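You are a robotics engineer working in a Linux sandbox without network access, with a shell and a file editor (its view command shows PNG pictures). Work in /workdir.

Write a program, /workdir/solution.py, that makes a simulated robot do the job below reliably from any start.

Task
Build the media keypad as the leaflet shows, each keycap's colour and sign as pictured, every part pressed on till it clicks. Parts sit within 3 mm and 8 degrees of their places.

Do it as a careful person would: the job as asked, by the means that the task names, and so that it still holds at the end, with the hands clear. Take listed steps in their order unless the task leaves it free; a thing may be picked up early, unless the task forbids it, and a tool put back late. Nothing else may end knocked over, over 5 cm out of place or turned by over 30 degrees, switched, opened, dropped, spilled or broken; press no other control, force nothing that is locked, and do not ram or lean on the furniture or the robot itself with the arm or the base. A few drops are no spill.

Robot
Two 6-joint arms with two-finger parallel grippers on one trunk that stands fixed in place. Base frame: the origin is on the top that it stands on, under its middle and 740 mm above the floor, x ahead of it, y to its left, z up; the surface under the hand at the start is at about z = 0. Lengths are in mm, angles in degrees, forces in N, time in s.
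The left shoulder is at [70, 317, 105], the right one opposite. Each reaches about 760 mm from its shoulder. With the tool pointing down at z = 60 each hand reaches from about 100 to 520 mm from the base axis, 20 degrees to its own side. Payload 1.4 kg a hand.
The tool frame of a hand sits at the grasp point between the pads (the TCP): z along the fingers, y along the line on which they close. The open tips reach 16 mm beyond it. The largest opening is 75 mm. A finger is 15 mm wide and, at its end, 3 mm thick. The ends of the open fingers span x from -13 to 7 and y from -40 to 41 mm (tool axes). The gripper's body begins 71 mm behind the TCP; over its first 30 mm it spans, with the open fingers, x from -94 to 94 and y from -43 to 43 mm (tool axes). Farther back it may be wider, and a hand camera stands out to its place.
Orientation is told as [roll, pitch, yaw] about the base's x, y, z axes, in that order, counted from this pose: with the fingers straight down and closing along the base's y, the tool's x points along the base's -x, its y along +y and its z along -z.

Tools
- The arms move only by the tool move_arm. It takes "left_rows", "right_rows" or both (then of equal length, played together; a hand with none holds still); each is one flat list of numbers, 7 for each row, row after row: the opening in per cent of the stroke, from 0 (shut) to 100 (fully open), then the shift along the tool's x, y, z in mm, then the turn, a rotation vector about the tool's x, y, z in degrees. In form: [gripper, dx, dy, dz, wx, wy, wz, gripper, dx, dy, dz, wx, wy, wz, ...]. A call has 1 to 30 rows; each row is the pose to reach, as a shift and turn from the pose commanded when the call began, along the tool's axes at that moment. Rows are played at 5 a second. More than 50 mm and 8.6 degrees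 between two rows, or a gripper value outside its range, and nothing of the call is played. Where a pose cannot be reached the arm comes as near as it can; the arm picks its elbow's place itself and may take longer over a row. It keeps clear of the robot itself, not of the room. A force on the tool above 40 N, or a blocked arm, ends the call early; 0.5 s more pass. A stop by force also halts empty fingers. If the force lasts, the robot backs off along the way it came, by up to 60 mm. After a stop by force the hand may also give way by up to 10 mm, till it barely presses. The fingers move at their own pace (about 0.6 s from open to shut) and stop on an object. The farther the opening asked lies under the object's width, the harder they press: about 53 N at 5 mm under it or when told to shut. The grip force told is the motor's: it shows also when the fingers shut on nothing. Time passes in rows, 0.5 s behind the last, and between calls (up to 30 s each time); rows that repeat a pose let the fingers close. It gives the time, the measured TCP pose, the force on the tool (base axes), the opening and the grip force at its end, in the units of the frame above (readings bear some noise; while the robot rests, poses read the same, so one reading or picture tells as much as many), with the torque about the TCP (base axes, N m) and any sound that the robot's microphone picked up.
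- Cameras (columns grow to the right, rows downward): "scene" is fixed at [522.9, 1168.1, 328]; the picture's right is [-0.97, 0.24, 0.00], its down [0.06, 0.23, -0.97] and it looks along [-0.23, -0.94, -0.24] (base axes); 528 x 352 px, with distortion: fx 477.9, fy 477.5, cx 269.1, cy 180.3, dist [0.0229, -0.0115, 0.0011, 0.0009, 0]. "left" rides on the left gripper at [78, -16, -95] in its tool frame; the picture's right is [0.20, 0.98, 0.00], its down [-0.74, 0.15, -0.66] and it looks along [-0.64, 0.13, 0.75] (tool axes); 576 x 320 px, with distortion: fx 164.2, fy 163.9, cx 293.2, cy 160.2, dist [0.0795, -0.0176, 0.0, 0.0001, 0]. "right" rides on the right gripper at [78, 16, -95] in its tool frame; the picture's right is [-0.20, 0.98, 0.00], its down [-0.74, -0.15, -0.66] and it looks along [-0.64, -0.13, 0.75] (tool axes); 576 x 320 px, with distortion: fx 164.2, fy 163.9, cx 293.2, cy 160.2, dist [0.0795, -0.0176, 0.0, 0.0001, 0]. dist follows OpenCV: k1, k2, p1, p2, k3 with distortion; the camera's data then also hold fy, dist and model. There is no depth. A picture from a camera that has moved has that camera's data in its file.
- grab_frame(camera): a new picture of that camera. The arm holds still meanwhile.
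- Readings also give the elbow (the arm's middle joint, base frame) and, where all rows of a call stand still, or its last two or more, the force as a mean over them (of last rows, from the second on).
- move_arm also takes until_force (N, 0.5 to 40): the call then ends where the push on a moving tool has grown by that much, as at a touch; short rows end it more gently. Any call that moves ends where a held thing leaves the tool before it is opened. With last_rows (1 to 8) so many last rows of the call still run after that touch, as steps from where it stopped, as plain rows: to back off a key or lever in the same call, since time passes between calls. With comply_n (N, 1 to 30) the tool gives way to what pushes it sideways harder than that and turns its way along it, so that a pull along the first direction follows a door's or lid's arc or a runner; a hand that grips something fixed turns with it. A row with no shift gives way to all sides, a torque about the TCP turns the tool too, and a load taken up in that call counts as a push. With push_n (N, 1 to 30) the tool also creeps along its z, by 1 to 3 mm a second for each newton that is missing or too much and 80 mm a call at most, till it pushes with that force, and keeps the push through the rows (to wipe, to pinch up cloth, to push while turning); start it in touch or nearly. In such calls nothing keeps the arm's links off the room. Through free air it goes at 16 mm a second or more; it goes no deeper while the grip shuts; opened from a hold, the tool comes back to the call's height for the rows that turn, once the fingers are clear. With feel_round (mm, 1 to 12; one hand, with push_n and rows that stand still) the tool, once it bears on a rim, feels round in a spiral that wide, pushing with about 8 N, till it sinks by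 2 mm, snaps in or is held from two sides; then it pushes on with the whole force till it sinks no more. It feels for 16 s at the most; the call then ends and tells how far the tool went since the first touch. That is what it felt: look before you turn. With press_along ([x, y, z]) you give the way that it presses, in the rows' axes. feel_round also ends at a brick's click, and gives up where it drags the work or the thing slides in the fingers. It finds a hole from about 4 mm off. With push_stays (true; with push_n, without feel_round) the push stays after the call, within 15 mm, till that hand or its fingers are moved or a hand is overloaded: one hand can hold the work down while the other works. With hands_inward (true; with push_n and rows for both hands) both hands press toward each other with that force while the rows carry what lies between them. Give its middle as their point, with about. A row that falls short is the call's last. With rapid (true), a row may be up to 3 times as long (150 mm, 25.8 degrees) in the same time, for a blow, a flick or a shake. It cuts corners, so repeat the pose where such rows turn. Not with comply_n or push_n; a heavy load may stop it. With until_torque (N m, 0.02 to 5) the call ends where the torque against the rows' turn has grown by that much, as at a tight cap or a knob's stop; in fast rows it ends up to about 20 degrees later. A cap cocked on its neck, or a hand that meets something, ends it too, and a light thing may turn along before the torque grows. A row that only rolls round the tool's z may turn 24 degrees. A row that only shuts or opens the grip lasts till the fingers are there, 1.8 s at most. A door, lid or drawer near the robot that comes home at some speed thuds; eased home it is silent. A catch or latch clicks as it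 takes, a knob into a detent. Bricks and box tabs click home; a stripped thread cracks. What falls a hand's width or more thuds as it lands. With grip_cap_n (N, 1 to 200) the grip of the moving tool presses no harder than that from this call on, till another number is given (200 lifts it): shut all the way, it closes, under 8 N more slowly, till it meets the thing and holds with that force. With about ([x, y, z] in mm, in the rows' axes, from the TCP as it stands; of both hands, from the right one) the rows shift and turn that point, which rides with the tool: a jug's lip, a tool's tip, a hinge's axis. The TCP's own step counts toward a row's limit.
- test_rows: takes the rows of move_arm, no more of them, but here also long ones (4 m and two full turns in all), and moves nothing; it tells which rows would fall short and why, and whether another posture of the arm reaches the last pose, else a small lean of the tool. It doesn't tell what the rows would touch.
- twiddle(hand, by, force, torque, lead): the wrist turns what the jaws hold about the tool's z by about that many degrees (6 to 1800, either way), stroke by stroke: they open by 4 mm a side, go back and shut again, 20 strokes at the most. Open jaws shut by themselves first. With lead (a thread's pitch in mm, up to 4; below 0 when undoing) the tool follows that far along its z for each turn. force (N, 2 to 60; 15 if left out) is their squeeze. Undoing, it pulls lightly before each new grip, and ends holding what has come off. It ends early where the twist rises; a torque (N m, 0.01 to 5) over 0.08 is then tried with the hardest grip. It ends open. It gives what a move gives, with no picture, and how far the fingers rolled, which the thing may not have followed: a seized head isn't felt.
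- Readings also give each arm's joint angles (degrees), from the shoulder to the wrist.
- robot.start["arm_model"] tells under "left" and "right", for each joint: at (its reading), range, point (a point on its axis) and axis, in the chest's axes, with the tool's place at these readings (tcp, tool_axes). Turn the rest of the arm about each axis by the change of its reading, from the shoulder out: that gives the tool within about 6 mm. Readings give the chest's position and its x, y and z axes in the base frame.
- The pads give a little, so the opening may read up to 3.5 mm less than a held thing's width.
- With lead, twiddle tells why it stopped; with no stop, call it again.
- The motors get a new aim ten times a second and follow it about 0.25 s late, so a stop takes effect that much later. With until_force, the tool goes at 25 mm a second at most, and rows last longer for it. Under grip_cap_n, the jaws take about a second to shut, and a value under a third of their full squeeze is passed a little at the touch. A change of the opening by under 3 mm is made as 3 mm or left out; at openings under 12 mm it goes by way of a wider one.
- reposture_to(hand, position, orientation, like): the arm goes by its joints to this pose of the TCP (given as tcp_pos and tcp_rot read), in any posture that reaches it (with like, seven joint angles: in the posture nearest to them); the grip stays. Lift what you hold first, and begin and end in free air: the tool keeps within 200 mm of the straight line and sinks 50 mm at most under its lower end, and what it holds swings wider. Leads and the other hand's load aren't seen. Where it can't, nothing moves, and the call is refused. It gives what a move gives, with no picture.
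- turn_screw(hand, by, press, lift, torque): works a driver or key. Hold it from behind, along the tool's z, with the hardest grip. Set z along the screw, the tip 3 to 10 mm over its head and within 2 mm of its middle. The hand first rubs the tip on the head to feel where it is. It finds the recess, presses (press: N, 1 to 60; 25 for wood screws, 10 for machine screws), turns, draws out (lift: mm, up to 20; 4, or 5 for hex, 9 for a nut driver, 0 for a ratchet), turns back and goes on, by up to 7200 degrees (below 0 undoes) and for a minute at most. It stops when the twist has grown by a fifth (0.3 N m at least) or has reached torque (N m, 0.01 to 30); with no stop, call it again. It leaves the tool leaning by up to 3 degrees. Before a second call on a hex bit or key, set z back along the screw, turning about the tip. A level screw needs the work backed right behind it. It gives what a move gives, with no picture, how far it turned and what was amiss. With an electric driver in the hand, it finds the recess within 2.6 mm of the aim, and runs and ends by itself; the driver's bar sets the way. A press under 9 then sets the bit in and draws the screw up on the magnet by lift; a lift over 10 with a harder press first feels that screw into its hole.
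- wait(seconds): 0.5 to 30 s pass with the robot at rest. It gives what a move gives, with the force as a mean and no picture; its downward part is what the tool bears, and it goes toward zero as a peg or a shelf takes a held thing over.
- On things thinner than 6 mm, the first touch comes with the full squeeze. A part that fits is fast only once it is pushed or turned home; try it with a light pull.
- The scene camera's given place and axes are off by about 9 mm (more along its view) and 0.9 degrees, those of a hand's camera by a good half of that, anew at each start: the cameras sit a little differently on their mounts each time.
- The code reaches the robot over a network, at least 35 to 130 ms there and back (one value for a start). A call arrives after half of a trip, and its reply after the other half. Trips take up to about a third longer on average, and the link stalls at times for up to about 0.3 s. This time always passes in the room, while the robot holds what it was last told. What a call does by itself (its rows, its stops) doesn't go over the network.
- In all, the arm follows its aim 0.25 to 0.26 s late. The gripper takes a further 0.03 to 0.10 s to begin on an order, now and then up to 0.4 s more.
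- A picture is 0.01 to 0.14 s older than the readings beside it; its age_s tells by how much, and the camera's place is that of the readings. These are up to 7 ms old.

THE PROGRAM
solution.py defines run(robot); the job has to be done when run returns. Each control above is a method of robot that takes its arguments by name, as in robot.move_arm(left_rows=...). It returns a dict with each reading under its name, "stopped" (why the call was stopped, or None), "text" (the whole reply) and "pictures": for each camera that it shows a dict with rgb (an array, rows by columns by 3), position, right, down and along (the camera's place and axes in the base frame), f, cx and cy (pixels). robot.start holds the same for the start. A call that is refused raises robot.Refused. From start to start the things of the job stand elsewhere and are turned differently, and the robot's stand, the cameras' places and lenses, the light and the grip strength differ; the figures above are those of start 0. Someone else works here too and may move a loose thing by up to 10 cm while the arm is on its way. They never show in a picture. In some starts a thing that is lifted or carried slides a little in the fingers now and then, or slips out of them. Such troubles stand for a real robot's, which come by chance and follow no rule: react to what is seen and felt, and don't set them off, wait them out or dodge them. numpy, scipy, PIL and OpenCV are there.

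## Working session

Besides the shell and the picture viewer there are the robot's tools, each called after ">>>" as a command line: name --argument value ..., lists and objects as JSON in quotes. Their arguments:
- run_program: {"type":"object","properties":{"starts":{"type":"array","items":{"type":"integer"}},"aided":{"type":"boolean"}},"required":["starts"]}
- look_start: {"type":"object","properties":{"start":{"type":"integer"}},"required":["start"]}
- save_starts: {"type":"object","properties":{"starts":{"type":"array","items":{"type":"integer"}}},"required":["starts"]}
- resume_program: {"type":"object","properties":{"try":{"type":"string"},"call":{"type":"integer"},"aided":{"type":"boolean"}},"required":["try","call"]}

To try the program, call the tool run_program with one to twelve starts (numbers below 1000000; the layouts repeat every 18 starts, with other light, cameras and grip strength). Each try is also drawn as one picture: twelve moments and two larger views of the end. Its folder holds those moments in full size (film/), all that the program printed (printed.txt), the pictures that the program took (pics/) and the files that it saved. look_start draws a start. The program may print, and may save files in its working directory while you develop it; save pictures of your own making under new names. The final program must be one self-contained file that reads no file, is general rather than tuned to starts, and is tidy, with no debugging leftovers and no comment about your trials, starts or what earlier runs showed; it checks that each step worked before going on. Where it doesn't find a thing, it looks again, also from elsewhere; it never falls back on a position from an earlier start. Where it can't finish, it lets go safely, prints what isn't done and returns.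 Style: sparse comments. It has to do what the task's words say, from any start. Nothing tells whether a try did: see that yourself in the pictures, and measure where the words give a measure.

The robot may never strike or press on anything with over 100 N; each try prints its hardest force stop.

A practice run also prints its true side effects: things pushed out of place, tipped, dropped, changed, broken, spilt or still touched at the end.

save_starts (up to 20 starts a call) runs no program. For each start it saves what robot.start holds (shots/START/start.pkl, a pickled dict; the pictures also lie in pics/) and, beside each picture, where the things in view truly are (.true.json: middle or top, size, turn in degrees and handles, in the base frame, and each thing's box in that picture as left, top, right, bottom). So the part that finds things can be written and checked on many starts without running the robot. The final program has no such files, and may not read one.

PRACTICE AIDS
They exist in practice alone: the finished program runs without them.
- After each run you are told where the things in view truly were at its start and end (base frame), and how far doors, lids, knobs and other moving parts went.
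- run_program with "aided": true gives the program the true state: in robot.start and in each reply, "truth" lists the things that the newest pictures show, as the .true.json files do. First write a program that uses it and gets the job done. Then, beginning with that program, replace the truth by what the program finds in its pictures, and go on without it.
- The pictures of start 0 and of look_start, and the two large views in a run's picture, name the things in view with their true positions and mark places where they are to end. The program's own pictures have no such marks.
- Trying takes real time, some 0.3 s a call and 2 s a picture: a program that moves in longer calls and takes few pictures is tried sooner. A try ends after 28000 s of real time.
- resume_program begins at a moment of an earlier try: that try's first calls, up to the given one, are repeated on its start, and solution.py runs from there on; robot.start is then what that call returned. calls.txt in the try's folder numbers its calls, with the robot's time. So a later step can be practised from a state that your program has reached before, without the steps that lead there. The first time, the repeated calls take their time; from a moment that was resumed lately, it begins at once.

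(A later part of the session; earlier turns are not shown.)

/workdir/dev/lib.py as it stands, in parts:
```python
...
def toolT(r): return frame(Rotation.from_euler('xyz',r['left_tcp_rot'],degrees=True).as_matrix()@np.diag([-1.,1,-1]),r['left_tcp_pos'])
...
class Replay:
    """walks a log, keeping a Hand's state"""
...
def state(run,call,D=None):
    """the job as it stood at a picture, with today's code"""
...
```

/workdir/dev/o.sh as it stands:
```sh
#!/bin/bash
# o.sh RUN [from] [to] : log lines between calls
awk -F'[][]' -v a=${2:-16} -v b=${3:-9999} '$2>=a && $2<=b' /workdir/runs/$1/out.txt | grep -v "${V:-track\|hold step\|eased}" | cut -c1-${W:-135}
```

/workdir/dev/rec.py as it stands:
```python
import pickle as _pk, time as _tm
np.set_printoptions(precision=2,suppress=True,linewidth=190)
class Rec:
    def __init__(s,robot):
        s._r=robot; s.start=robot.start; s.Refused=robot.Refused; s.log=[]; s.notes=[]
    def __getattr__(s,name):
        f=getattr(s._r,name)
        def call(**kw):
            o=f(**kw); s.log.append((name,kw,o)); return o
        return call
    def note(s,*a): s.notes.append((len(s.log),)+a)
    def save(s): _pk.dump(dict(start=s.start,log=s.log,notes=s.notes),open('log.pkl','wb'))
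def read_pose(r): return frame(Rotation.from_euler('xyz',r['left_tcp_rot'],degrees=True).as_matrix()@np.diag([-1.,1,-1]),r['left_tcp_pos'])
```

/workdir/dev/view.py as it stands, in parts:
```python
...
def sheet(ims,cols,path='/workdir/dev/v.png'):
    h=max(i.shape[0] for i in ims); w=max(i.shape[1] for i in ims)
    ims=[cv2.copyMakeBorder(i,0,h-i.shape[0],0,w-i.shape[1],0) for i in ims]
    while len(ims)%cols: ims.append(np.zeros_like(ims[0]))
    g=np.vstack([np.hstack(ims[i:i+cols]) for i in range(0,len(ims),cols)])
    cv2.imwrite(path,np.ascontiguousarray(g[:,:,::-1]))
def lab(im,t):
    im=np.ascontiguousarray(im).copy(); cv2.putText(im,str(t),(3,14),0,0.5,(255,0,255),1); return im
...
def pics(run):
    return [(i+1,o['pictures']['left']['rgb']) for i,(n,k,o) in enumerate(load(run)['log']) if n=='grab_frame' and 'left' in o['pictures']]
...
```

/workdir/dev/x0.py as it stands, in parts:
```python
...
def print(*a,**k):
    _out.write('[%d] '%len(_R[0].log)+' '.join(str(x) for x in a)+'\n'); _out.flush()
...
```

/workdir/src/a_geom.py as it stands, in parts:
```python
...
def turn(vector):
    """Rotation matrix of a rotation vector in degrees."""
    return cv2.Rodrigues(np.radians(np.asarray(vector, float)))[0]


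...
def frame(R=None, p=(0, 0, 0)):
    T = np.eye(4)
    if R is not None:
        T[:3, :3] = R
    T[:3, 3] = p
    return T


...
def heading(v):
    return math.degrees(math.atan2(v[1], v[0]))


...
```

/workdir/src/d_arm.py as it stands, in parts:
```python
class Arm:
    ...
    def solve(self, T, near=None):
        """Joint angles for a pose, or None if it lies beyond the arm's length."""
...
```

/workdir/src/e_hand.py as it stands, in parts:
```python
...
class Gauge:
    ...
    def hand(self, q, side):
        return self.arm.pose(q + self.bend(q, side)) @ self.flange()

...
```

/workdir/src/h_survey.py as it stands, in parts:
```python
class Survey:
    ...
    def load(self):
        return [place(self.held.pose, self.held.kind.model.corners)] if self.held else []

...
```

```bash
cd /workdir; W=110 V="track\|hold step\|eased\|settled\|sink tip\|snap\|feel\|push 20 tip\|examine \[.*moved [0-9]\.\|grasp c0" dev/o.sh 023_start108 17 | sed 's/  */ /g'; echo; W=110 V="track\|hold step\|eased\|settled\|sink tip\|snap\|feel\|push 20 tip\|examine \[.*moved [0-9]\.\|grasp c0" dev/o.sh 023_start120 16 | sed 's/  */ /g'
```

```text
[36] sink part [0.7 0.2 6.5] t0 F8
[42] sink part [-0.7 0.1 1.2] t1 F5
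[53] == switch 2 t 100 cpu 24
[60] grasp c9.8 p-7 sk10 o25 cov31 drop 2.5 r508
[80] sink part [0.2 0.5 5.7] t1 F6
[89] sink part [0.1 0.2 5.5] t1 F5
[94] sink part [-0.4 1.3 3.7] t1 F3
[95] sink part [-0.3 1.3 3.3] t1 F4
[96] push 20 part [-0.8 2.8 1.3] t1 F15
[97] push 30 part [-2.4 1.6 -0.7] t1 F25
[110] == switch 3 t 178 cpu 34
[114] examine [545.9 393.4 8.1] y15 t1 m0.85 fl(0, False) lean0 moved 45.7 key sw[571 353 8] y78 t0;
[118] grasp c7.5 p14 sk0 o25 cov21 drop 4.0 r495
[138] sink part [0.6 0.0 6.2] t1 F7
[143] sink part [-0.6 -0.3 0.4] t2 F4
[155] == switch 4 t 240 cpu 40
[159] examine [607.9 444.3 8.5] y42 t2 m0.81 fl(0, False) lean0 moved 89.3 key sw[571 353 8] y78 t0;
[164] grasp c8.4 p-34 sk0 o25 cov31 drop 3.8 r563
[168] switch 4: a finger met something; trying again
[173] grasp c8.6 p-7 sk9 o25 cov31 drop 2.4 r548
[191] sink part [0.2 0.6 5.2] t1 F6
[199] sink part [0.0 0.6 5.7] t2 F7
[205] sink part [-0.4 0.4 6.2] t1 F6
[210] sink part [1.7 0.8 7.4] t1 F9
[216] sink part [0.6 0.9 4.9] t0 F5
[221] sink part [-0.1 -1.3 1.5] t2 F4
[234] == switch 5 t 348 cpu 51
[237] grasp c9.4 p-7 sk9 o25 cov32 drop 2.4 r561
[253] sink part [0.3 0.5 5.8] t1 F5
[259] sink part [0.1 0.2 5.3] t2 F7
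[264] sink part [-0.1 0.3 6.1] t1 F7
[271] sink part [1.6 0.2 7.6] t1 F9
[279] sink part [0.1 0.8 4.8] t1 F6
[285] sink part [-0.2 -1.3 2.1] t2 F4
[297] == switch 6 t 430 cpu 56
[318] grasp c8.0 p21 sk0 o25 cov18 drop 4.1 r517
[328] put down at [369 217] tilt hand 21 part 1
[354] sink part [0.6 0.2 0.7] t2 F3
[365] == blue keycap t 524 cpu 68
[382] sink part [-0.2 -0.5 -0.1] t3 F4
[383] push 20 part [0.3 0.9 -2.4] t2 F14
[388] == green keycap t 557 cpu 72
[409] sink part [-0.3 -0.0 2.0] t2 F5
[410] push 20 part [-0.7 0.7 -0.2] t2 F14
[415] == purple keycap t 594 cpu 76
[442] sink part [-0.2 -0.2 0.8] t2 F3
[443] sink part [-0.3 -0.0 0.5] t2 F4
[444] push 20 part [-0.5 1.1 -1.7] t2 F15
[448] == yellow keycap t 638 cpu 79
[467] sink part [-0.1 0.3 1.4] t3 F5
[468] push 20 part [0.2 0.7 -0.8] t3 F15
[473] == red keycap t 670 cpu 82
[492] sink part [-0.2 -0.6 1.0] t3 F4
[493] push 20 part [0.1 0.1 -1.6] t3 F15
[498] == white keycap t 704 cpu 85
[502] examine [196.0 141.8 9.1] y-125 t1 m0.17 fl(4.0, False) lean0 moved 85.8 
[520] sink part [-0.3 0.0 1.3] t2 F6
[521] push 20 part [0.3 0.7 -0.7] t2 F15
[525] == display t 742 cpu 90
[528] grasp c9.7 p45 sk0 o43 cov105 drop 5.8 r350
[539] put down at [322 484] tilt hand 34 part 15
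[549] grasp c1.1 p7 sk0 o43 cov102 drop 5.3 r314
[555] put down at [323 484] tilt hand 0 part 20
[587] sink part [-0.1 -0.5 7.8] t2 F5
[588] push 20 part [1.5 -0.7 6.5] t1 F14
[589] push 30 part [1.8 -2.7 -1.6] t1 F22
[594] == knob t 846 cpu 101
[616] sink part [-0.1 -0.0 -1.1] t2 F2
[617] sink part [-0.5 -0.2 -1.5] t2 F5
[618] push 20 part [0.3 0.4 -3.7] t1 F15
[624] The keypad is built.

[16] found tray [158 158 49]
[16] survey {'case': '[388 299 -41]', 'holder': '[493 469 -133]', 'tray': '[158 158 49]', 'leaflet': '[428 19 
[16] == switch 1 t 36 cpu 23
[38] sink part [-0.2 0.1 4.8] t2 F6
[42] sink part [0.3 0.3 0.4] t2 F4
[52] == switch 2 t 108 cpu 29
[73] sink part [0.5 0.1 -0.9] t1 F2
[74] sink part [0.3 0.1 -1.4] t1 F6
[77] == switch 3 t 147 cpu 34
[81] examine None 
[84] examine [507.7 398.0 8.2] y66 t1 m0.65 fl(0, False) lean0 moved 118.3 
[87] grasp c2.7 p14 sk0 o22 cov22 drop 4.0 r463
[102] sink part [0.1 0.1 5.5] t1 F7
[107] sink part [-0.3 -0.0 5.0] t1 F7
[114] sink part [-1.0 -0.1 5.1] t1 F6
[120] sink part [0.7 -0.0 1.1] t2 F5
[132] == switch 4 t 219 cpu 44
[136] grasp c8.3 p21 sk0 o25 cov18 drop 3.8 r516
[151] put down at [320 450] tilt hand 21 part 0
[176] sink part [-0.5 -0.7 3.5] t2 F4
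[177] push 20 part [-0.6 0.3 2.4] t2 F15
[178] push 30 part [-2.3 -0.3 0.4] t2 F25
[187] sink part [0.6 0.5 3.2] t1 F4
[188] push 20 part [0.7 1.2 -1.1] t1 F14
[189] push 30 part [-0.9 0.3 -3.4] t1 F25
[202] == switch 5 t 311 cpu 53
[206] grasp c4.4 p-14 sk0 o22 cov33 drop 4.1 r532
[223] sink part [-1.9 -0.1 4.7] t2 F6
[228] sink part [0.9 0.4 2.2] t1 F3
[239] == switch 6 t 370 cpu 60
[243] grasp c12.5 p28 sk10 o26 cov14 drop 1.6 r572
[254] put down at [322 483] tilt hand 27 part 1
[283] sink part [0.3 0.5 0.0] t2 F5
[295] == blue keycap t 457 cpu 78
[313] sink part [0.4 -0.4 -0.8] t2 F4
[314] push 20 part [0.3 0.8 -3.5] t2 F14
[318] == green keycap t 488 cpu 81
[338] sink part [0.4 0.3 0.3] t2 F5
[339] push 20 part [0.4 0.8 -2.2] t2 F14
[343] == purple keycap t 520 cpu 85
[361] sink part [-0.2 -0.1 1.9] t2 F6
[362] push 20 part [0.8 1.0 -2.9] t1 F14
[366] == yellow keycap t 551 cpu 90
[384] sink part [0.6 0.2 -0.3] t2 F2
[385] sink part [0.7 0.0 -0.6] t3 F4
[386] push 20 part [1.3 0.4 -3.1] t2 F14
[390] == red keycap t 582 cpu 93
[426] found tray [155 162 51]
[426] red keycap: no way to grasp it; trying again
[461] found tray [158 162 48]
[461] red keycap: no way to grasp it; trying again
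[497] found tray [158 159 49]
[497] red keycap: no way to grasp it; trying again
[502] grasp c4.0 p14 sk1 o27 cov9 drop 0.5 r143
[517] sink part [0.5 0.2 0.3] t2 F4
[518] push 20 part [1.1 0.1 -1.9] t3 F14
[522] == white keycap t 842 cpu 153
[550] sink part [0.2 0.1 0.6] t2 F2
[551] sink part [0.1 0.3 0.3] t2 F5
[552] push 20 part [0.2 1.3 -2.0] t2 F14
[556] == display t 889 cpu 159
[559] examine [69.0 217.4 18.4] y-153 t22 m-0.14 fl(0, False) lean1 moved 18.3 
[564] found tray [156 162 49]
[564] display: no way to grasp it; trying again
[567] grasp c2.7 p-7 sk0 o45 cov93 drop 0.5 r432
[587] sink part [0.4 0.2 6.2] t1 F3
[588] push 20 part [0.9 0.2 4.5] t1 F13
[589] push 30 part [1.5 -0.6 2.8] t2 F24
[597] sink part [-0.0 0.2 6.7] t1 F3
[598] sink part [-0.0 0.1 6.2] t1 F4
[599] push 20 part [0.3 0.4 -0.6] t1 F12
[603] == knob t 963 cpu 181
[625] sink part [0.1 0.1 -0.6] t2 F3
[626] sink part [0.0 0.0 -0.9] t2 F4
[627] push 20 part [0.9 0.4 -3.7] t1 F14
[633] The keypad is built.
```

```bash
cd /workdir/dev; python - <<'E'
import view as V, numpy as np, cv2
A=dict(V.pics('023_start111')); B=dict(V.pics('023_start113'))
V.sheet([V.lab(A[c][::-1,::-1],'111 %d'%c) for c in (244,316,327)]+[V.lab(B[c][::-1,::-1],'113 %d'%c) for c in (104,168,271)],2)
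E
```

```text
(no output)
```

View /workdir/dev/v.png

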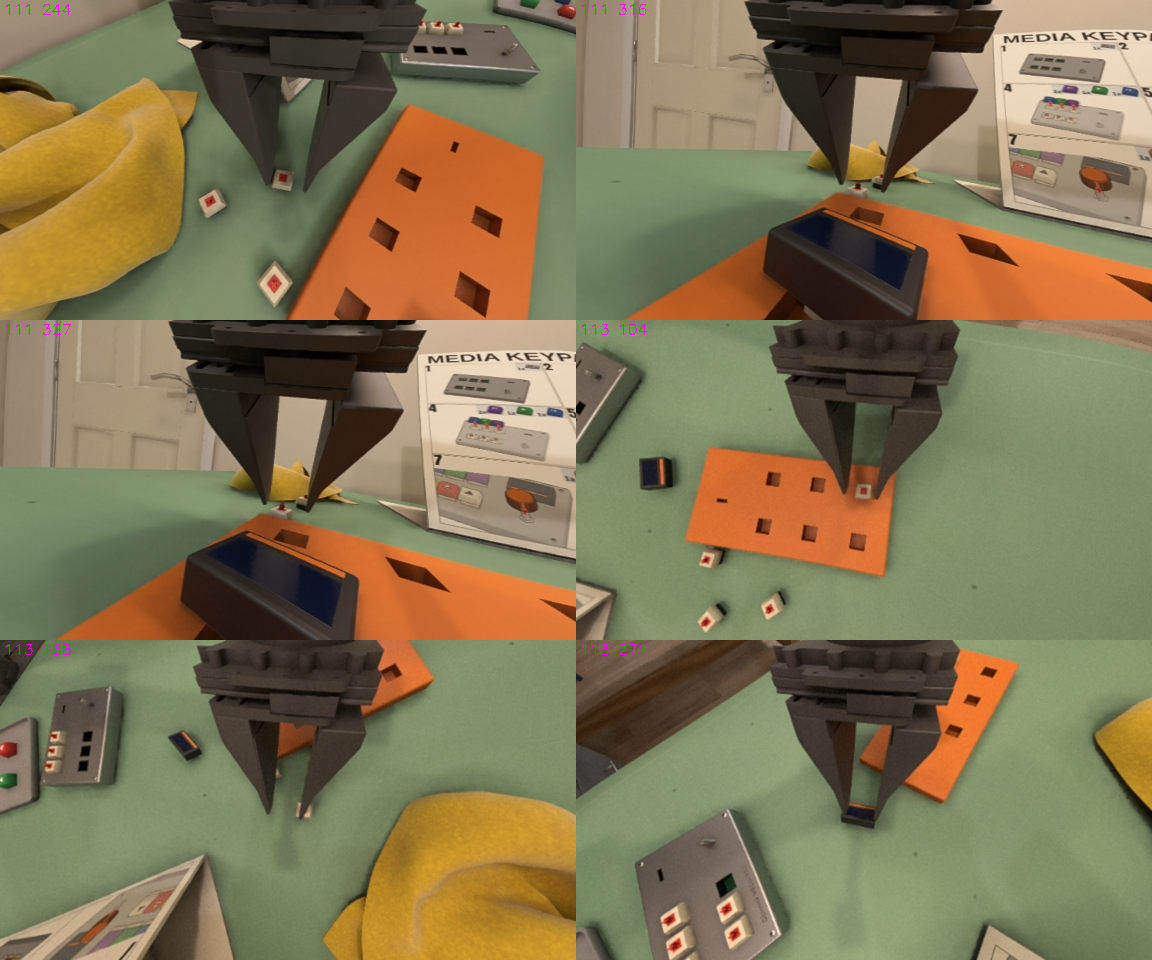

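```bash
cd /workdir/dev; cat > t48.py <<'E'
from lib import *
run='023_start120'; D=V.load(run); L=D['log']
print(''.join(n[0] for n,_,_ in L[389:503]))
J,v=state(run,[n[0] for n in D['notes'] if n[1]=='state' and n[0]<392][-1],D); R=Replay(run)
for c in list(range(391,426,3))+[498,499,500]:
    n,k,o=L[c-1]
    if n=='test_rows':
        r=np.array(k['left_rows']).reshape(-1,7)[-1]; last=[x for m,_,x in L[:c] if m=='move_arm'][-1]; T=toolT(last)@frame(turn(r[4:]),r[1:4])
        print(c,r[0].round(),T[:3,3].round(),J.hand.arm.solve(T).round(),o['text'][28:150])
prev=None
for c,(n,k,o) in enumerate(L,1):
    for t in o.get('truth',[]) if n=='grab_frame' else []:
        if 'leaflet' in t['name'] and t['centre']!=prev: print(c,t['centre'],t['yaw']); prev=t['centre']
print(J.survey.places['leaflet'][:2,3],heading(J.survey.places['leaflet'][:3,0]))
E
python t48.py; grep -h survey ../runs/023*/out.txt | cut -c1-135
```

```text
mtmmgtmmmmgtmmmmgtmmmgtmmmmgtmmmmgmmgtmmgtmmmgtmmmmgtmmmgtmmmmgtmmmmgmmgtmmgtmmmmgtmmmmgtmmmgtmmmmgtmmmmgmmgtmmgtm
391 32.0 [183. 237.  16.] [  28.  -25.  148.   62.   76. -105.] 
412 36.0 [186. 234.  22.] [  28.  -27.  147.   62.   76. -102.] row 2, 3, 4 (row 2: the arm would meet the robot's body; short by 13.0 mm and 35.0 degrees; another posture of the arm rea
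418 36.0 [189. 232.  19.] [ 11. -21. 146.  54.  89.  60.] row 2, 3, 4 (row 2: the arm would meet the robot's body; short by 6.0 mm and 19.0 degrees; another posture of the arm reac
498 36.0 [181. 236.  18.] [  28.  -27.  149.   62.   76. -104.] 
2 [455.0, 65.0, 133.0] -127.0
618 [462.0, 45.0, 133.0] -131.0
[428.4  18.9] -125.00000000000001
[16] survey {'case': '[357 351 -32]', 'holder': '[498 474 -133]', 'tray': '[165 132 53]', 'leaflet': '[486 25 -135]'} [('pur', '[130 13
[16] survey {'case': '[359 297 163]', 'holder': '[486 480 -133]', 'tray': '[125 160 51]', 'leaflet': '[412 54 -135]'} [('kno', '[77 104
[18] survey {'case': '[285 311 126]', 'holder': '[512 504 -121]', 'tray': '[153 154 51]', 'leaflet': '[486 68 -120]'} [('kno', '[106 98
[16] survey {'case': '[388 299 -41]', 'holder': '[493 469 -133]', 'tray': '[158 158 49]', 'leaflet': '[428 19 -125]'} [('kno', '[107 10
```

```bash
cd /workdir; wc -l src/*.py; ls dev runs
```

```text
  105 src/a_geom.py
  135 src/b_models.py
  221 src/c_fit.py
   66 src/d_arm.py
  107 src/d_view.py
  224 src/e_hand.py
  146 src/f_kinds.py
   34 src/f_things.py
  162 src/g_room.py
  185 src/h_survey.py
  166 src/i_plan.py
  302 src/j_job.py
    4 src/z_run.py
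 1857 total
dev:
arm006.pkl
base0.py
cal12.pkl
cal2.pkl
calls.py
e.py
e1.py
e2.py
e3.py
e4.py
e5.py
e6.py
e7.py
e8.py
f1.py
f2.py
f3.py
f4.py
fits.py
kin.py
lay.py
layouts.pkl
layouts.py
lib.py
mk.sh
o.sh
o0.txt
o1.txt
rec.py
res.pkl
res0.pkl
res1.pkl
scene0.png
scene1.png
scene2.png
show.py
sub.py
t1.py
t10.py
t11.py
t12.py
t13.py
t14.py
t15.py
t16.py
t17.py
t18.py
t19.py
t2.py
t20.py
t21.py
t22.py
t23.py
t24.py
t25.py
t26.py
t27.py
t28.py
t3.py
t30.py
t31.py
t32.py
t33.py
t34.py
t35.py
t36.py
t4.out
t4.py
t40.py
t41.py
t42.py
t43.py
t44.py
t45.py
t46.py
t47.py
t48.py
t5.py
t6.py
t7.py
t8.py
t9.py
v.png
v1.png
v2.png
view.py
x0.py
x1.py

runs:
002_start1
003_start0
004_start2
006_start0
007_start0
008_start0
009_start0
009_start23
010_start12
010_start2
011_start12
012_start10
013_start10
014_start10
015_start3
016_start2
016_start9
017_start19
017_start25
017_start28
017_start35
017_start40
017_start44
017_start52
017_start60
018_start0
018_start12
019_start12
019_start3
020_start12
020_start3
020_start8
021_start0
021_start3
021_start8
022_start3
023_start108
023_start111
023_start113
023_start120
```

```bash
cd /workdir; cat src/a_geom.py src/b_models.py src/c_fit.py
```

```text
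import copy
import heapq
import itertools
import math

import cv2
import numpy as np
from scipy.spatial.transform import Rotation

X, Y, Z = np.eye(3)


def turn(vector):
    """Rotation matrix of a rotation vector in degrees."""
    return cv2.Rodrigues(np.radians(np.asarray(vector, float)))[0]


def turn_vector(R):
    sine = np.array([R[2, 1] - R[1, 2], R[0, 2] - R[2, 0], R[1, 0] - R[0, 1]]) / 2
    cosine = (R[0, 0] + R[1, 1] + R[2, 2] - 1) / 2
    if cosine < -0.99:
        return Rotation.from_matrix(R[:3, :3]).as_rotvec(degrees=True)
    return unit(sine) * math.degrees(math.atan2(norm(sine), cosine))


def cross(a, b):
    return a[..., [1, 2, 0]] * b[..., [2, 0, 1]] - a[..., [2, 0, 1]] * b[..., [1, 2, 0]]


def frame(R=None, p=(0, 0, 0)):
    T = np.eye(4)
    if R is not None:
        T[:3, :3] = R
    T[:3, 3] = p
    return T


def shift(x, y, z):
    return frame(None, (x, y, z))


def spin(x, y, z):
    return frame(turn((x, y, z)))


DOWN = spin(0, 180, 0)


def inverse(T):
    return frame(T[:3, :3].T, -T[:3, :3].T @ T[:3, 3])


def place(T, points):
    return np.asarray(points, float) @ T[:3, :3].T + T[:3, 3]


def raised(pose, height):
    return shift(0, 0, height) @ pose


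def nudge(T, step):
    """T moved by step[:3] and turned about its own origin by step[3:], both in the outer frame."""
    return frame(turn(step[3:]) @ T[:3, :3], T[:3, 3] + step[:3])


def offset(A, B):
    """The step that takes B to A."""
    return np.concatenate([A[:3, 3] - B[:3, 3], turn_vector(A[:3, :3] @ B[:3, :3].T)])


def norm(v):
    return math.hypot(*v)


def unit(v):
    return np.asarray(v, float) / max(norm(v), 1e-9)


def angle(a, b):
    return math.degrees(math.acos(min(max(unit(a) @ unit(b), -1), 1)))


def heading(v):
    return math.degrees(math.atan2(v[1], v[0]))


def wrap(a, period=360):
    return (a + period / 2) % period - period / 2


def swing(a, b):
    """Rotation vector of the shortest turn from direction a to direction b."""
    return unit(cross(a, b)) * angle(a, b)


def level(T, z):
    """The pose laid flat at a height."""
    return shift(*T[:2, 3], z) @ spin(0, 0, heading(T[:3, 0]))


def squared(R):
    u, _, vt = np.linalg.svd(R)
    return u @ vt


PSF, NOISE = 0.6, 20.0
PAINT = {
    "cream": (205, 190, 155), "black": (40, 36, 31), "stem": (165, 35, 28), "glass": (35, 34, 48),
    "stripe": (215, 115, 45), "plug": (150, 135, 105), "copper": (185, 92, 22), "blue": (62, 94, 150),
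    "green": (52, 118, 58), "purple": (112, 70, 128), "yellow": (205, 160, 34), "red": (165, 44, 36),
    "white": (205, 186, 160), "ink": (45, 40, 35), "chalk": (225, 205, 180),
}


class Piece:
    """A convex solid lofted through rings of points, or one flat ring."""

    def __init__(self, rings, paint, top=None):
        rings = np.asarray(rings, float)
        count, n = rings.shape[:2]
        self.points = rings.reshape(-1, 3)
        faces = [list(range((count - 1) * n, count * n))]
        faces += [[k * n + i, k * n + (i + 1) % n, k * n + n + (i + 1) % n, k * n + n + i]
                  for k in range(count - 1) for i in range(n)]
        if count > 1:
            faces.append(list(range(n - 1, -1, -1)))
        self.edges = np.array([(a, b) for face in faces for a, b in zip(face, face[1:] + face[:1])])
        self.owner = np.repeat(np.arange(len(faces)), [len(face) for face in faces])
        self.paints = [top or paint] + [paint] * (len(faces) - 1)
        self.settle()

    def settle(self):
        self.normals = np.zeros((len(self.paints), 3))
        np.add.at(self.normals, self.owner, cross(*self.points[self.edges.T]))
        self.normals /= np.linalg.norm(self.normals, axis=1, keepdims=True)
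        first = self.edges[np.searchsorted(self.owner, np.arange(len(self.paints))), 0]
        self.levels = (self.normals * self.points[first]).sum(1)
        self.low, self.high = self.points.min(0), self.points.max(0)
        self.regions = [(name, tuple(np.round(normal * 2))) if name in PAINT else (name, None)
                        for name, normal in zip(self.paints, self.normals)]

    def moved(self, T):
        other = object.__new__(Piece)
        other.points, other.edges, other.owner, other.paints = place(T, self.points), self.edges, self.owner, self.paints
        other.settle()
        return other

    def distance(self, eye):
        gap = np.maximum(np.maximum(self.low - eye, eye - self.high), 0)
        return round(gap[2], 3), gap[0] ** 2 + gap[1] ** 2


class Model:
    def __init__(self, pieces):
        self.pieces = pieces
        self.corners = np.vstack([p.points for p in pieces if p.paints[0] != "mask"])
        self.radius = float(np.linalg.norm(self.corners, axis=1).max())


def oblong(z, w, d=None, at=(0, 0)):
    d = w if d is None else d
    return [(at[0] + a * w / 2, at[1] + b * d / 2, z) for a, b in ((1, 1), (-1, 1), (-1, -1), (1, -1))]


def circle(z, width, at=(0, 0), n=12):
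    turns = np.arange(n) * 2 * math.pi / n
    return [(at[0] + width / 2 * math.cos(a), at[1] + width / 2 * math.sin(a), z) for a in turns]


CASE_HEIGHT, HOLDER_HEIGHT, TRAY_FLOOR = 16.8, 12.0, 4.0
HOLES = [(-23 + 19 * i, y) for y in (19.05, -19.05) for i in (-1, 0, 1)]
SLOT, SLOT_BODY, SHAFT = (38.0, 25.0), (38.0, 20.0), (38.0, -19.5)
SOCKETS = [(-25.5 + 48 * i, y) for y in (24, -24) for i in (-1, 0, 1)]
SIGNS = {"blue": (180, "skip"), "green": (0, "plain"), "purple": (0, "skip"),
         "yellow": (-90, "plain"), "red": (90, "eject"), "white": (90, "plain")}


def switch_model():
    return Model([Piece([oblong(-6.2, 10.5), oblong(-4.4, 13.5), oblong(0, 13.5)], "black"),
                  Piece([oblong(0, 15.6), oblong(2.8, 15.6), oblong(6.4, 12.5)], "cream"),
                  Piece([oblong(6.4, 6.4), oblong(6.67, 6.4)], "stem"),
                  Piece([oblong(6.67, 4.1, 1.24), oblong(10, 4.1, 1.24)], "stem"),
                  Piece([oblong(6.67, 1.24, 4.1), oblong(10, 1.24, 4.1)], "stem")])


def cap_model(colour):
    direction, sign = SIGNS[colour]
    width, length, at, bar = {"plain": (7.7, 6.0, 0, None), "skip": (7.05, 4.4, -0.37, (1.65, 3.0)),
                              "eject": (7.5, 4.7, 1.87, (1.84, -2.34))}[sign]
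    rings = [[(at + length / 2, 0, 0), (at - length / 2, width / 2, 0), (at - length / 2, -width / 2, 0)]]
    rings += [oblong(0, bar[0], width, (bar[1], 0))] if bar else []
    ink = "ink" if colour in ("white", "yellow") else "chalk"
    marks = [Piece([place(shift(0, 0, 9.92) @ spin(0, 0, direction), ring)], ink) for ring in rings]
    return Model([Piece([oblong(0, 18), oblong(4.4, 18), oblong(9.9, 15.05)], colour)] + marks)


def display_model():
    return Model([Piece([oblong(0, 34, 20), oblong(9.8, 34, 20), oblong(10.4, 32.8, 18.8)], "black"),
                  Piece([oblong(10.42, 28.5, 11.7, (0, 2.5))], "glass"),
                  Piece([oblong(10.4, 28, 2.1, (0, -7)), oblong(10.8, 28, 2.1, (0, -7))], "stripe"),
                  Piece([oblong(z, 10.8 - less, 2.4 - less, (0, 4.9)) for z, less in ((-6.6, 0.8), (-5.1, 0), (0, 0))],
                        "plug")])


def knob_model():
    return Model([Piece([circle(0, 22, n=16), circle(13.3, 22, n=16), circle(14.8, 19.6, n=16)], "copper")])


def case_model(extra=()):
    """The plate's openings only: its glossy rim shows no steady edge."""
    pieces = [Piece([oblong(-1, 140, 100)], "mask"), Piece([oblong(-0.5, 116, 66, (0, 3))], "plate"),
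              Piece([oblong(0.01, 11.2, 2.8, SLOT)], "black"),
              Piece([circle(0, 13, SHAFT), circle(14, 9, SHAFT)], "mask")]
    return Model(pieces + [Piece([oblong(0.01, 13.5, at=at)], "hole") for at in HOLES] + list(extra))


def holder_model():
    pieces = [Piece([oblong(-14, 212, 108), oblong(-6, 204, 100)], "mask"),
              Piece([oblong(-6, 204, 100), oblong(0, 204, 100)], "side", top="top"),
              Piece([oblong(0.01, 11.2, 2.8, (72, 5.1))], "black")]
    return Model(pieces + [Piece([oblong(0.01, 14, at=at)], "hole") for at in SOCKETS])


FINGER = np.array([(-52, -64, 8, 3.3, 24.9, 3.8), (-25, -41.2, 8.45, 1.36, 12.8, 2.26),
                   (-5, -22, 6.9, 0.26, 6.9, 0.34), (16, -4.2, 7.9, 0, 2.77, 0)])


def finger_pieces(width, paint="finger", more=0.0):
    """Both fingers in the hand's frame, as wedges from the root to the tip."""
    sections = FINGER.copy()
    sections[-1, 0] += more
    pieces = []
    for side in (1, -1):
        rings = [[(x, side * (width / 2 + y), z) for x, y in (
            (front + more, outer + more), (back - more, rear + 1 + more), (back - more, rear - more),
            (front + more, inner - more))][::side] for z, back, front, inner, outer, rear in sections]
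        pieces += [Piece(pair, paint) for pair in zip(rings, rings[1:])]
    return pieces + [Piece([oblong(-90, 20, 130 + width, (10, 0)), oblong(-50, 20, 130 + width, (10, 0))], "mask")]


def blur(image, sigma):
    return cv2.GaussianBlur(image, (0, 0), sigma, borderType=cv2.BORDER_REPLICATE)


def ramp(value, low, high):
    return np.clip((value - low) / (high - low), 0, 1)


def local_colour(rgb, weight, sigma):
    """The colours of the weighted pixels, spread smoothly over the whole patch."""
    both = np.dstack([rgb * weight[..., None], weight])
    h, w = weight.shape
    wide = blur(cv2.resize(both, (w // 3 + 1, h // 3 + 1), interpolation=cv2.INTER_AREA), sigma)
    mix = blur(both, sigma) + 0.02 * cv2.resize(wide, (w, h)) + 1e-4 * both.mean((0, 1))
    return mix[..., :3] / (mix[..., 3:] + 1e-12)


class Lens:
    def __init__(self, picture):
        self.f, self.centre = picture["f"], np.array([picture["cx"], picture["cy"]])
        self.focal = np.array([picture["f"], picture.get("fy", picture["f"])])
        self.dist = np.asarray(picture.get("dist", np.zeros(5)), float)
        self.shape = picture["rgb"].shape[:2]
        pixels = np.dstack(np.meshgrid(np.arange(self.shape[1]), np.arange(self.shape[0])))
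        goal = (pixels - self.centre) / self.focal
        xy = goal.copy()
        for _ in range(25):
            xy += goal - self.distort(xy)
        self.rays = np.dstack([xy, np.ones(self.shape)]).astype(np.float32)
        self.reach = 1.1 * float(np.linalg.norm(xy, axis=2).max())

    def distort(self, xy):
        k1, k2, p1, p2, k3 = self.dist
        x, y = xy[..., 0], xy[..., 1]
        r = x * x + y * y
        gain = 1 + r * (k1 + r * (k2 + r * k3))
        return np.stack([x * gain + 2 * p1 * x * y + p2 * (r + 2 * x * x),
                         y * gain + 2 * p2 * x * y + p1 * (r + 2 * y * y)], -1)

    def project(self, points):
        xy = points[..., :2] / np.maximum(points[..., 2:], 1.0)
        beyond = np.maximum(np.linalg.norm(xy, axis=-1, keepdims=True) / self.reach, 1)
        return self.distort(xy / beyond) * beyond * self.focal + self.centre


class Patch:
    """The part of a picture in which a model is compared with what is seen."""

    def __init__(self, view, model, around, scale, ground):
        self.view, self.model, self.scale = view, model, scale
        uv, margin = view.pixels(around), 5 + 4 * scale
        size = np.array(view.lens.shape[::-1])
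        self.origin = np.clip(np.floor(uv.min(0)) - margin, 0, size - 8 * scale).astype(int)
        end = np.clip(np.ceil(uv.max(0)) + margin, self.origin + 8 * scale, size).astype(int)
        self.size = (end - self.origin) // scale
        self.rgb, self.rays = self.cut(view.rgb), self.cut(view.lens.rays)
        self.valid = self.cut(view.valid) > 0.99
        self.bare, self.suited = np.minimum(sum(self.cut(view.looks[look]) for look in ground), 1), {}
        self.ground = self.valid & (self.bare > 0.8)
        if self.ground.mean() < 0.15:
            self.ground = self.valid
        self.sigma = math.hypot(PSF / scale, 0.5) if scale > 1 else PSF
        if scale > 1:
            self.rgb = blur(self.rgb, 0.5)

    def cut(self, image):
        (x, y), (w, h), k = self.origin, self.size, self.scale
        part = np.ascontiguousarray(image[y:y + h * k, x:x + w * k], np.float32)
        return cv2.resize(part, (int(w), int(h)), interpolation=cv2.INTER_AREA) if k > 1 else part

    def draw(self, pose):
        """Each region's share of each pixel, and the inverse depth."""
        model, lens = self.model, self.view.lens
        T = inverse(self.view.pose) @ pose
        eye = inverse(T)[:3, 3]
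        clear = np.ones(self.size[::-1], np.float32)
        depth = np.zeros_like(clear)
        shares = {}
        for piece in sorted(model.pieces, key=lambda p: p.distance(eye)):
            gaps = piece.normals @ eye - piece.levels
            front = np.flatnonzero(gaps > 0.05)
            points = place(T, piece.points)
            uv = (lens.project(points) - self.origin + 0.5) / self.scale - 0.5
            x0, y0 = np.maximum(np.floor(uv.min(0)).astype(int) - 2, 0)
            x1, y1 = np.minimum(np.ceil(uv.max(0)).astype(int) + 3, self.size)
            if x1 <= x0 or y1 <= y0 or not len(front) or points[:, 2].max() < 5:
                continue
            box = np.s_[y0:y1, x0:x1]
            rays = self.rays[box].reshape(-1, 3).T
            edges = np.flatnonzero(gaps[piece.owner] > 0.05)
            planes = cross(points[piece.edges[edges, 1]], points[piece.edges[edges, 0]])
            planes *= lens.f / self.scale / (np.linalg.norm(planes[:, :2], axis=1, keepdims=True) + 1e-9)
            outside = np.clip(0.5 - planes.astype(np.float32) @ rays, 0, 1)
            cover = np.maximum(1 - (piece.owner[edges] == front[:, None]).astype(np.float32) @ outside, 0)
            total = cover.sum(0)
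            cover *= clear[box].ravel() / np.maximum(total, 1)
            slopes = (-(piece.normals[front] @ T[:3, :3].T) / gaps[front, None]).astype(np.float32)
            near, far = 1 / np.maximum([points[:, 2].min(), points[:, 2].max()], 20)
            depth[box] += (np.clip(slopes @ rays, far, near) * cover).sum(0).reshape(y1 - y0, -1)
            clear[box] *= 1 - np.minimum(total, 1).reshape(y1 - y0, -1)
            for face, part in zip(front, cover):
                region = piece.regions[face]
                if region not in shares:
                    shares[region] = np.zeros_like(clear)
                shares[region][box] += part.reshape(y1 - y0, -1)
        return shares, clear, depth

    def compare(self, pose):
        """The misfit of each pixel, its weight, the synthetic picture and the inverse depth."""
        shares, clear, depth = self.draw(pose)
        clear = blur(clear, self.sigma)
        shares = {region: blur(share, self.sigma) for region, share in shares.items()}
        weight = self.valid.astype(np.float32)
        for region in [r for r in shares if r[0] == "mask"]:
            weight *= shares.pop(region) < 0.03
        drawn = clear[..., None] * local_colour(self.rgb, weight * self.ground * (clear > 0.93), 2.0)
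        for region in [r for r in shares if r[1] is None]:
            share = shares.pop(region)
            drawn += share[..., None] * local_colour(self.rgb, weight * (share > 0.9), 1.5)
        strain, self.colours = 0.0, {}
        inside = (clear < 0.99) & (weight > 0)
        if shares and inside.any():
            names = list(shares)
            stack = np.stack([shares[name] for name in names], -1)
            colours, strain = paint(names, stack[inside], (self.rgb - drawn)[inside], self.view.light, self.scale)
            drawn += stack @ colours
            self.colours = dict(zip(names, colours))
        self.inside, self.strain = inside, strain
        return self.rgb - drawn, weight, drawn, blur(depth, 1.5) / (blur(1 - clear, 1.3) + 1e-6), clear

    def suits(self, name):
        """For each pixel: 1 where it has a material's colour, less where another, -1 where it is ground."""
        if name not in self.suited:
            colour = np.array(PAINT[name], np.float32)
            shade = np.clip(self.rgb @ colour / (colour @ colour), 0.45, 1.5)[..., None]
            apart = np.linalg.norm(self.rgb - shade * colour, axis=2) / (np.linalg.norm(self.rgb, axis=2) + 50)
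            alike = ramp(-apart, -0.3, -0.1)
            doubtful = alike * {"stripe": 1, "white": 0.7}.get(name, 0)
            self.suited[name] = ((1 - self.bare) * (1.1 * alike - 0.1) + self.bare * (doubtful - 1)) * self.valid
        return self.suited[name]

    def slide(self, pose, reach):
        """The best match of the model's colours within some pixels, and the shift that gives it."""
        shares = {}
        for (name, _), share in self.draw(pose)[0].items():
            shares[name] = shares.get(name, 0) + share
        scores = np.zeros((2 * reach + 1,) * 2)
        for name, share in shares.items():
            x, y, w, h = cv2.boundingRect(np.uint8(share > 0.01))
            if w:
                suits = cv2.copyMakeBorder(self.suits(name), *[reach] * 4, cv2.BORDER_CONSTANT)
                scores += cv2.matchTemplate(suits[y:y + h + 2 * reach, x:x + w + 2 * reach], share[y:y + h, x:x + w], cv2.TM_CCORR)
        return scores.max(), (np.array(np.unravel_index(scores.argmax(), scores.shape)[::-1]) - reach) * self.scale

    def merit(self, pose):
        """How well the model's colours suit, less what stands out around it."""
        covered = 1 - self.draw(pose)[1]
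        rim = (blur(covered, 3.0) > 0.03) & (blur(covered, 1.0) < 0.03) & self.valid
        return self.slide(pose, 0)[0] / ((covered * (0.3 + 0.7 * self.valid)).sum() + 5) - (1 - self.bare)[rim].sum() / (rim.sum() + 1)

    def equations(self, pose, soft):
        misfit, weight, drawn, depth, clear = self.compare(pose)
        error = (misfit ** 2).sum(2) / soft ** 2
        self.cost = float((weight * np.log1p(np.minimum(error, 8))).sum() + self.strain / soft ** 2)
        self.area = float(self.inside.sum())
        self.misfit = math.sqrt(float(np.minimum(error, 8)[self.inside].sum()) / max(self.area, 1)) * soft
        gu, gv = (cv2.Sobel(drawn, cv2.CV_32F, a, 1 - a, ksize=1, scale=0.5) for a in (1, 0))
        use = (clear < 0.98) & (weight > 0) & ((gu ** 2 + gv ** 2).sum(2) > 4)
        rays, near = self.rays[use], np.clip(depth[use], 1e-3, 0.05)[:, None]
        R, p = self.view.pose[:3, :3], self.view.pose[:3, 3]
        arm = (rays / near) @ R.T + p - pose[:3, 3]
        rates = []
        for axis in (0, 1):
            pull = (R[:, axis] - rays[:, axis:axis + 1] * R[:, 2]) * near * self.view.lens.f / self.scale
            rates.append(np.hstack([pull, np.radians(cross(arm, pull))]))
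        J = -(gu[use][..., None] * rates[0][:, None] + gv[use][..., None] * rates[1][:, None])
        w = (1 / (1 + error[use]) / NOISE ** 2)[:, None, None]
        J, weighted = J.reshape(-1, 6), (J * w).reshape(-1, 6)
        return weighted.T @ J, weighted.T @ misfit[use].ravel()


def paint(regions, shares, seen, light, scale):
    """Face colours that explain the pixels best while staying near their materials' colours."""
    n = len(regions)
    base = np.array([PAINT[name] for name, _ in regions], float) * light
    same = np.array([[a[0] == b[0] for b in regions] for a in regions], float)
    shade = np.einsum("ia,jb->iajb", base, base) * (0.35 ** 2 * same + 0.25 ** 2 * np.eye(n))[:, None, :, None]
    tint = 0.1 * np.linalg.norm(base, axis=1) / 2 + 6
    spread = shade.reshape(3 * n, 3 * n) + np.kron(np.outer(tint, tint) * (same + 0.3 * np.eye(n)), np.eye(3))
    stiffness = np.linalg.inv(spread) * (2 * NOISE / scale) ** 2
    gram = (shares.T @ shares).astype(float)
    change = np.linalg.solve(np.kron(gram, np.eye(3)) + stiffness, (shares.T @ seen - gram @ base).ravel())
    return (base + change.reshape(n, 3)).astype(np.float32), float(change @ stiffness @ change)


class Fit:
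    """The pose of a model that matches one or more views best, near a guess."""

    def __init__(self, model, views, guess, slack, plan=((2, 4), (1, 8)), prior=None, around=None, ground=()):
        self.pose = guess
        prior = guess if prior is None else prior
        slack = np.repeat(slack, 3) if len(slack) == 2 else np.asarray(slack)
        stiffness = np.diag(1.0 / slack ** 2) if slack.ndim == 1 else slack
        for scale, rounds in plan:
            points = place(self.pose, model.corners) if around is None else around
            patches = [Patch(view, model, points, scale, ground) for view in views]
            for left in range(rounds, -1, -1):
                parts = [patch.equations(self.pose, 50 if scale > 1 else 30) for patch in patches]
                self.information = sum(part[0] for part in parts)
                pull = sum(part[1] for part in parts) + stiffness @ offset(prior, self.pose)
                step = np.linalg.solve(self.information + stiffness + 0.03 * np.eye(6), pull)
                if not left or max(norm(step[:3]), norm(step[3:]) * model.radius / 57) < 0.03 * scale ** 2:
                    break
                self.pose = nudge(self.pose, step * min(1.3, 4 * scale / norm(step[:3]), 12 / norm(step[3:])))
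        self.patches = patches
        self.cost = sum(patch.cost for patch in patches)
        self.area = sum(patch.area for patch in patches)
        self.misfit = max(patch.misfit for patch in patches)
        self.doubt = np.sqrt(np.diag(np.linalg.inv(self.information + 1e-4 * np.eye(6))))
```

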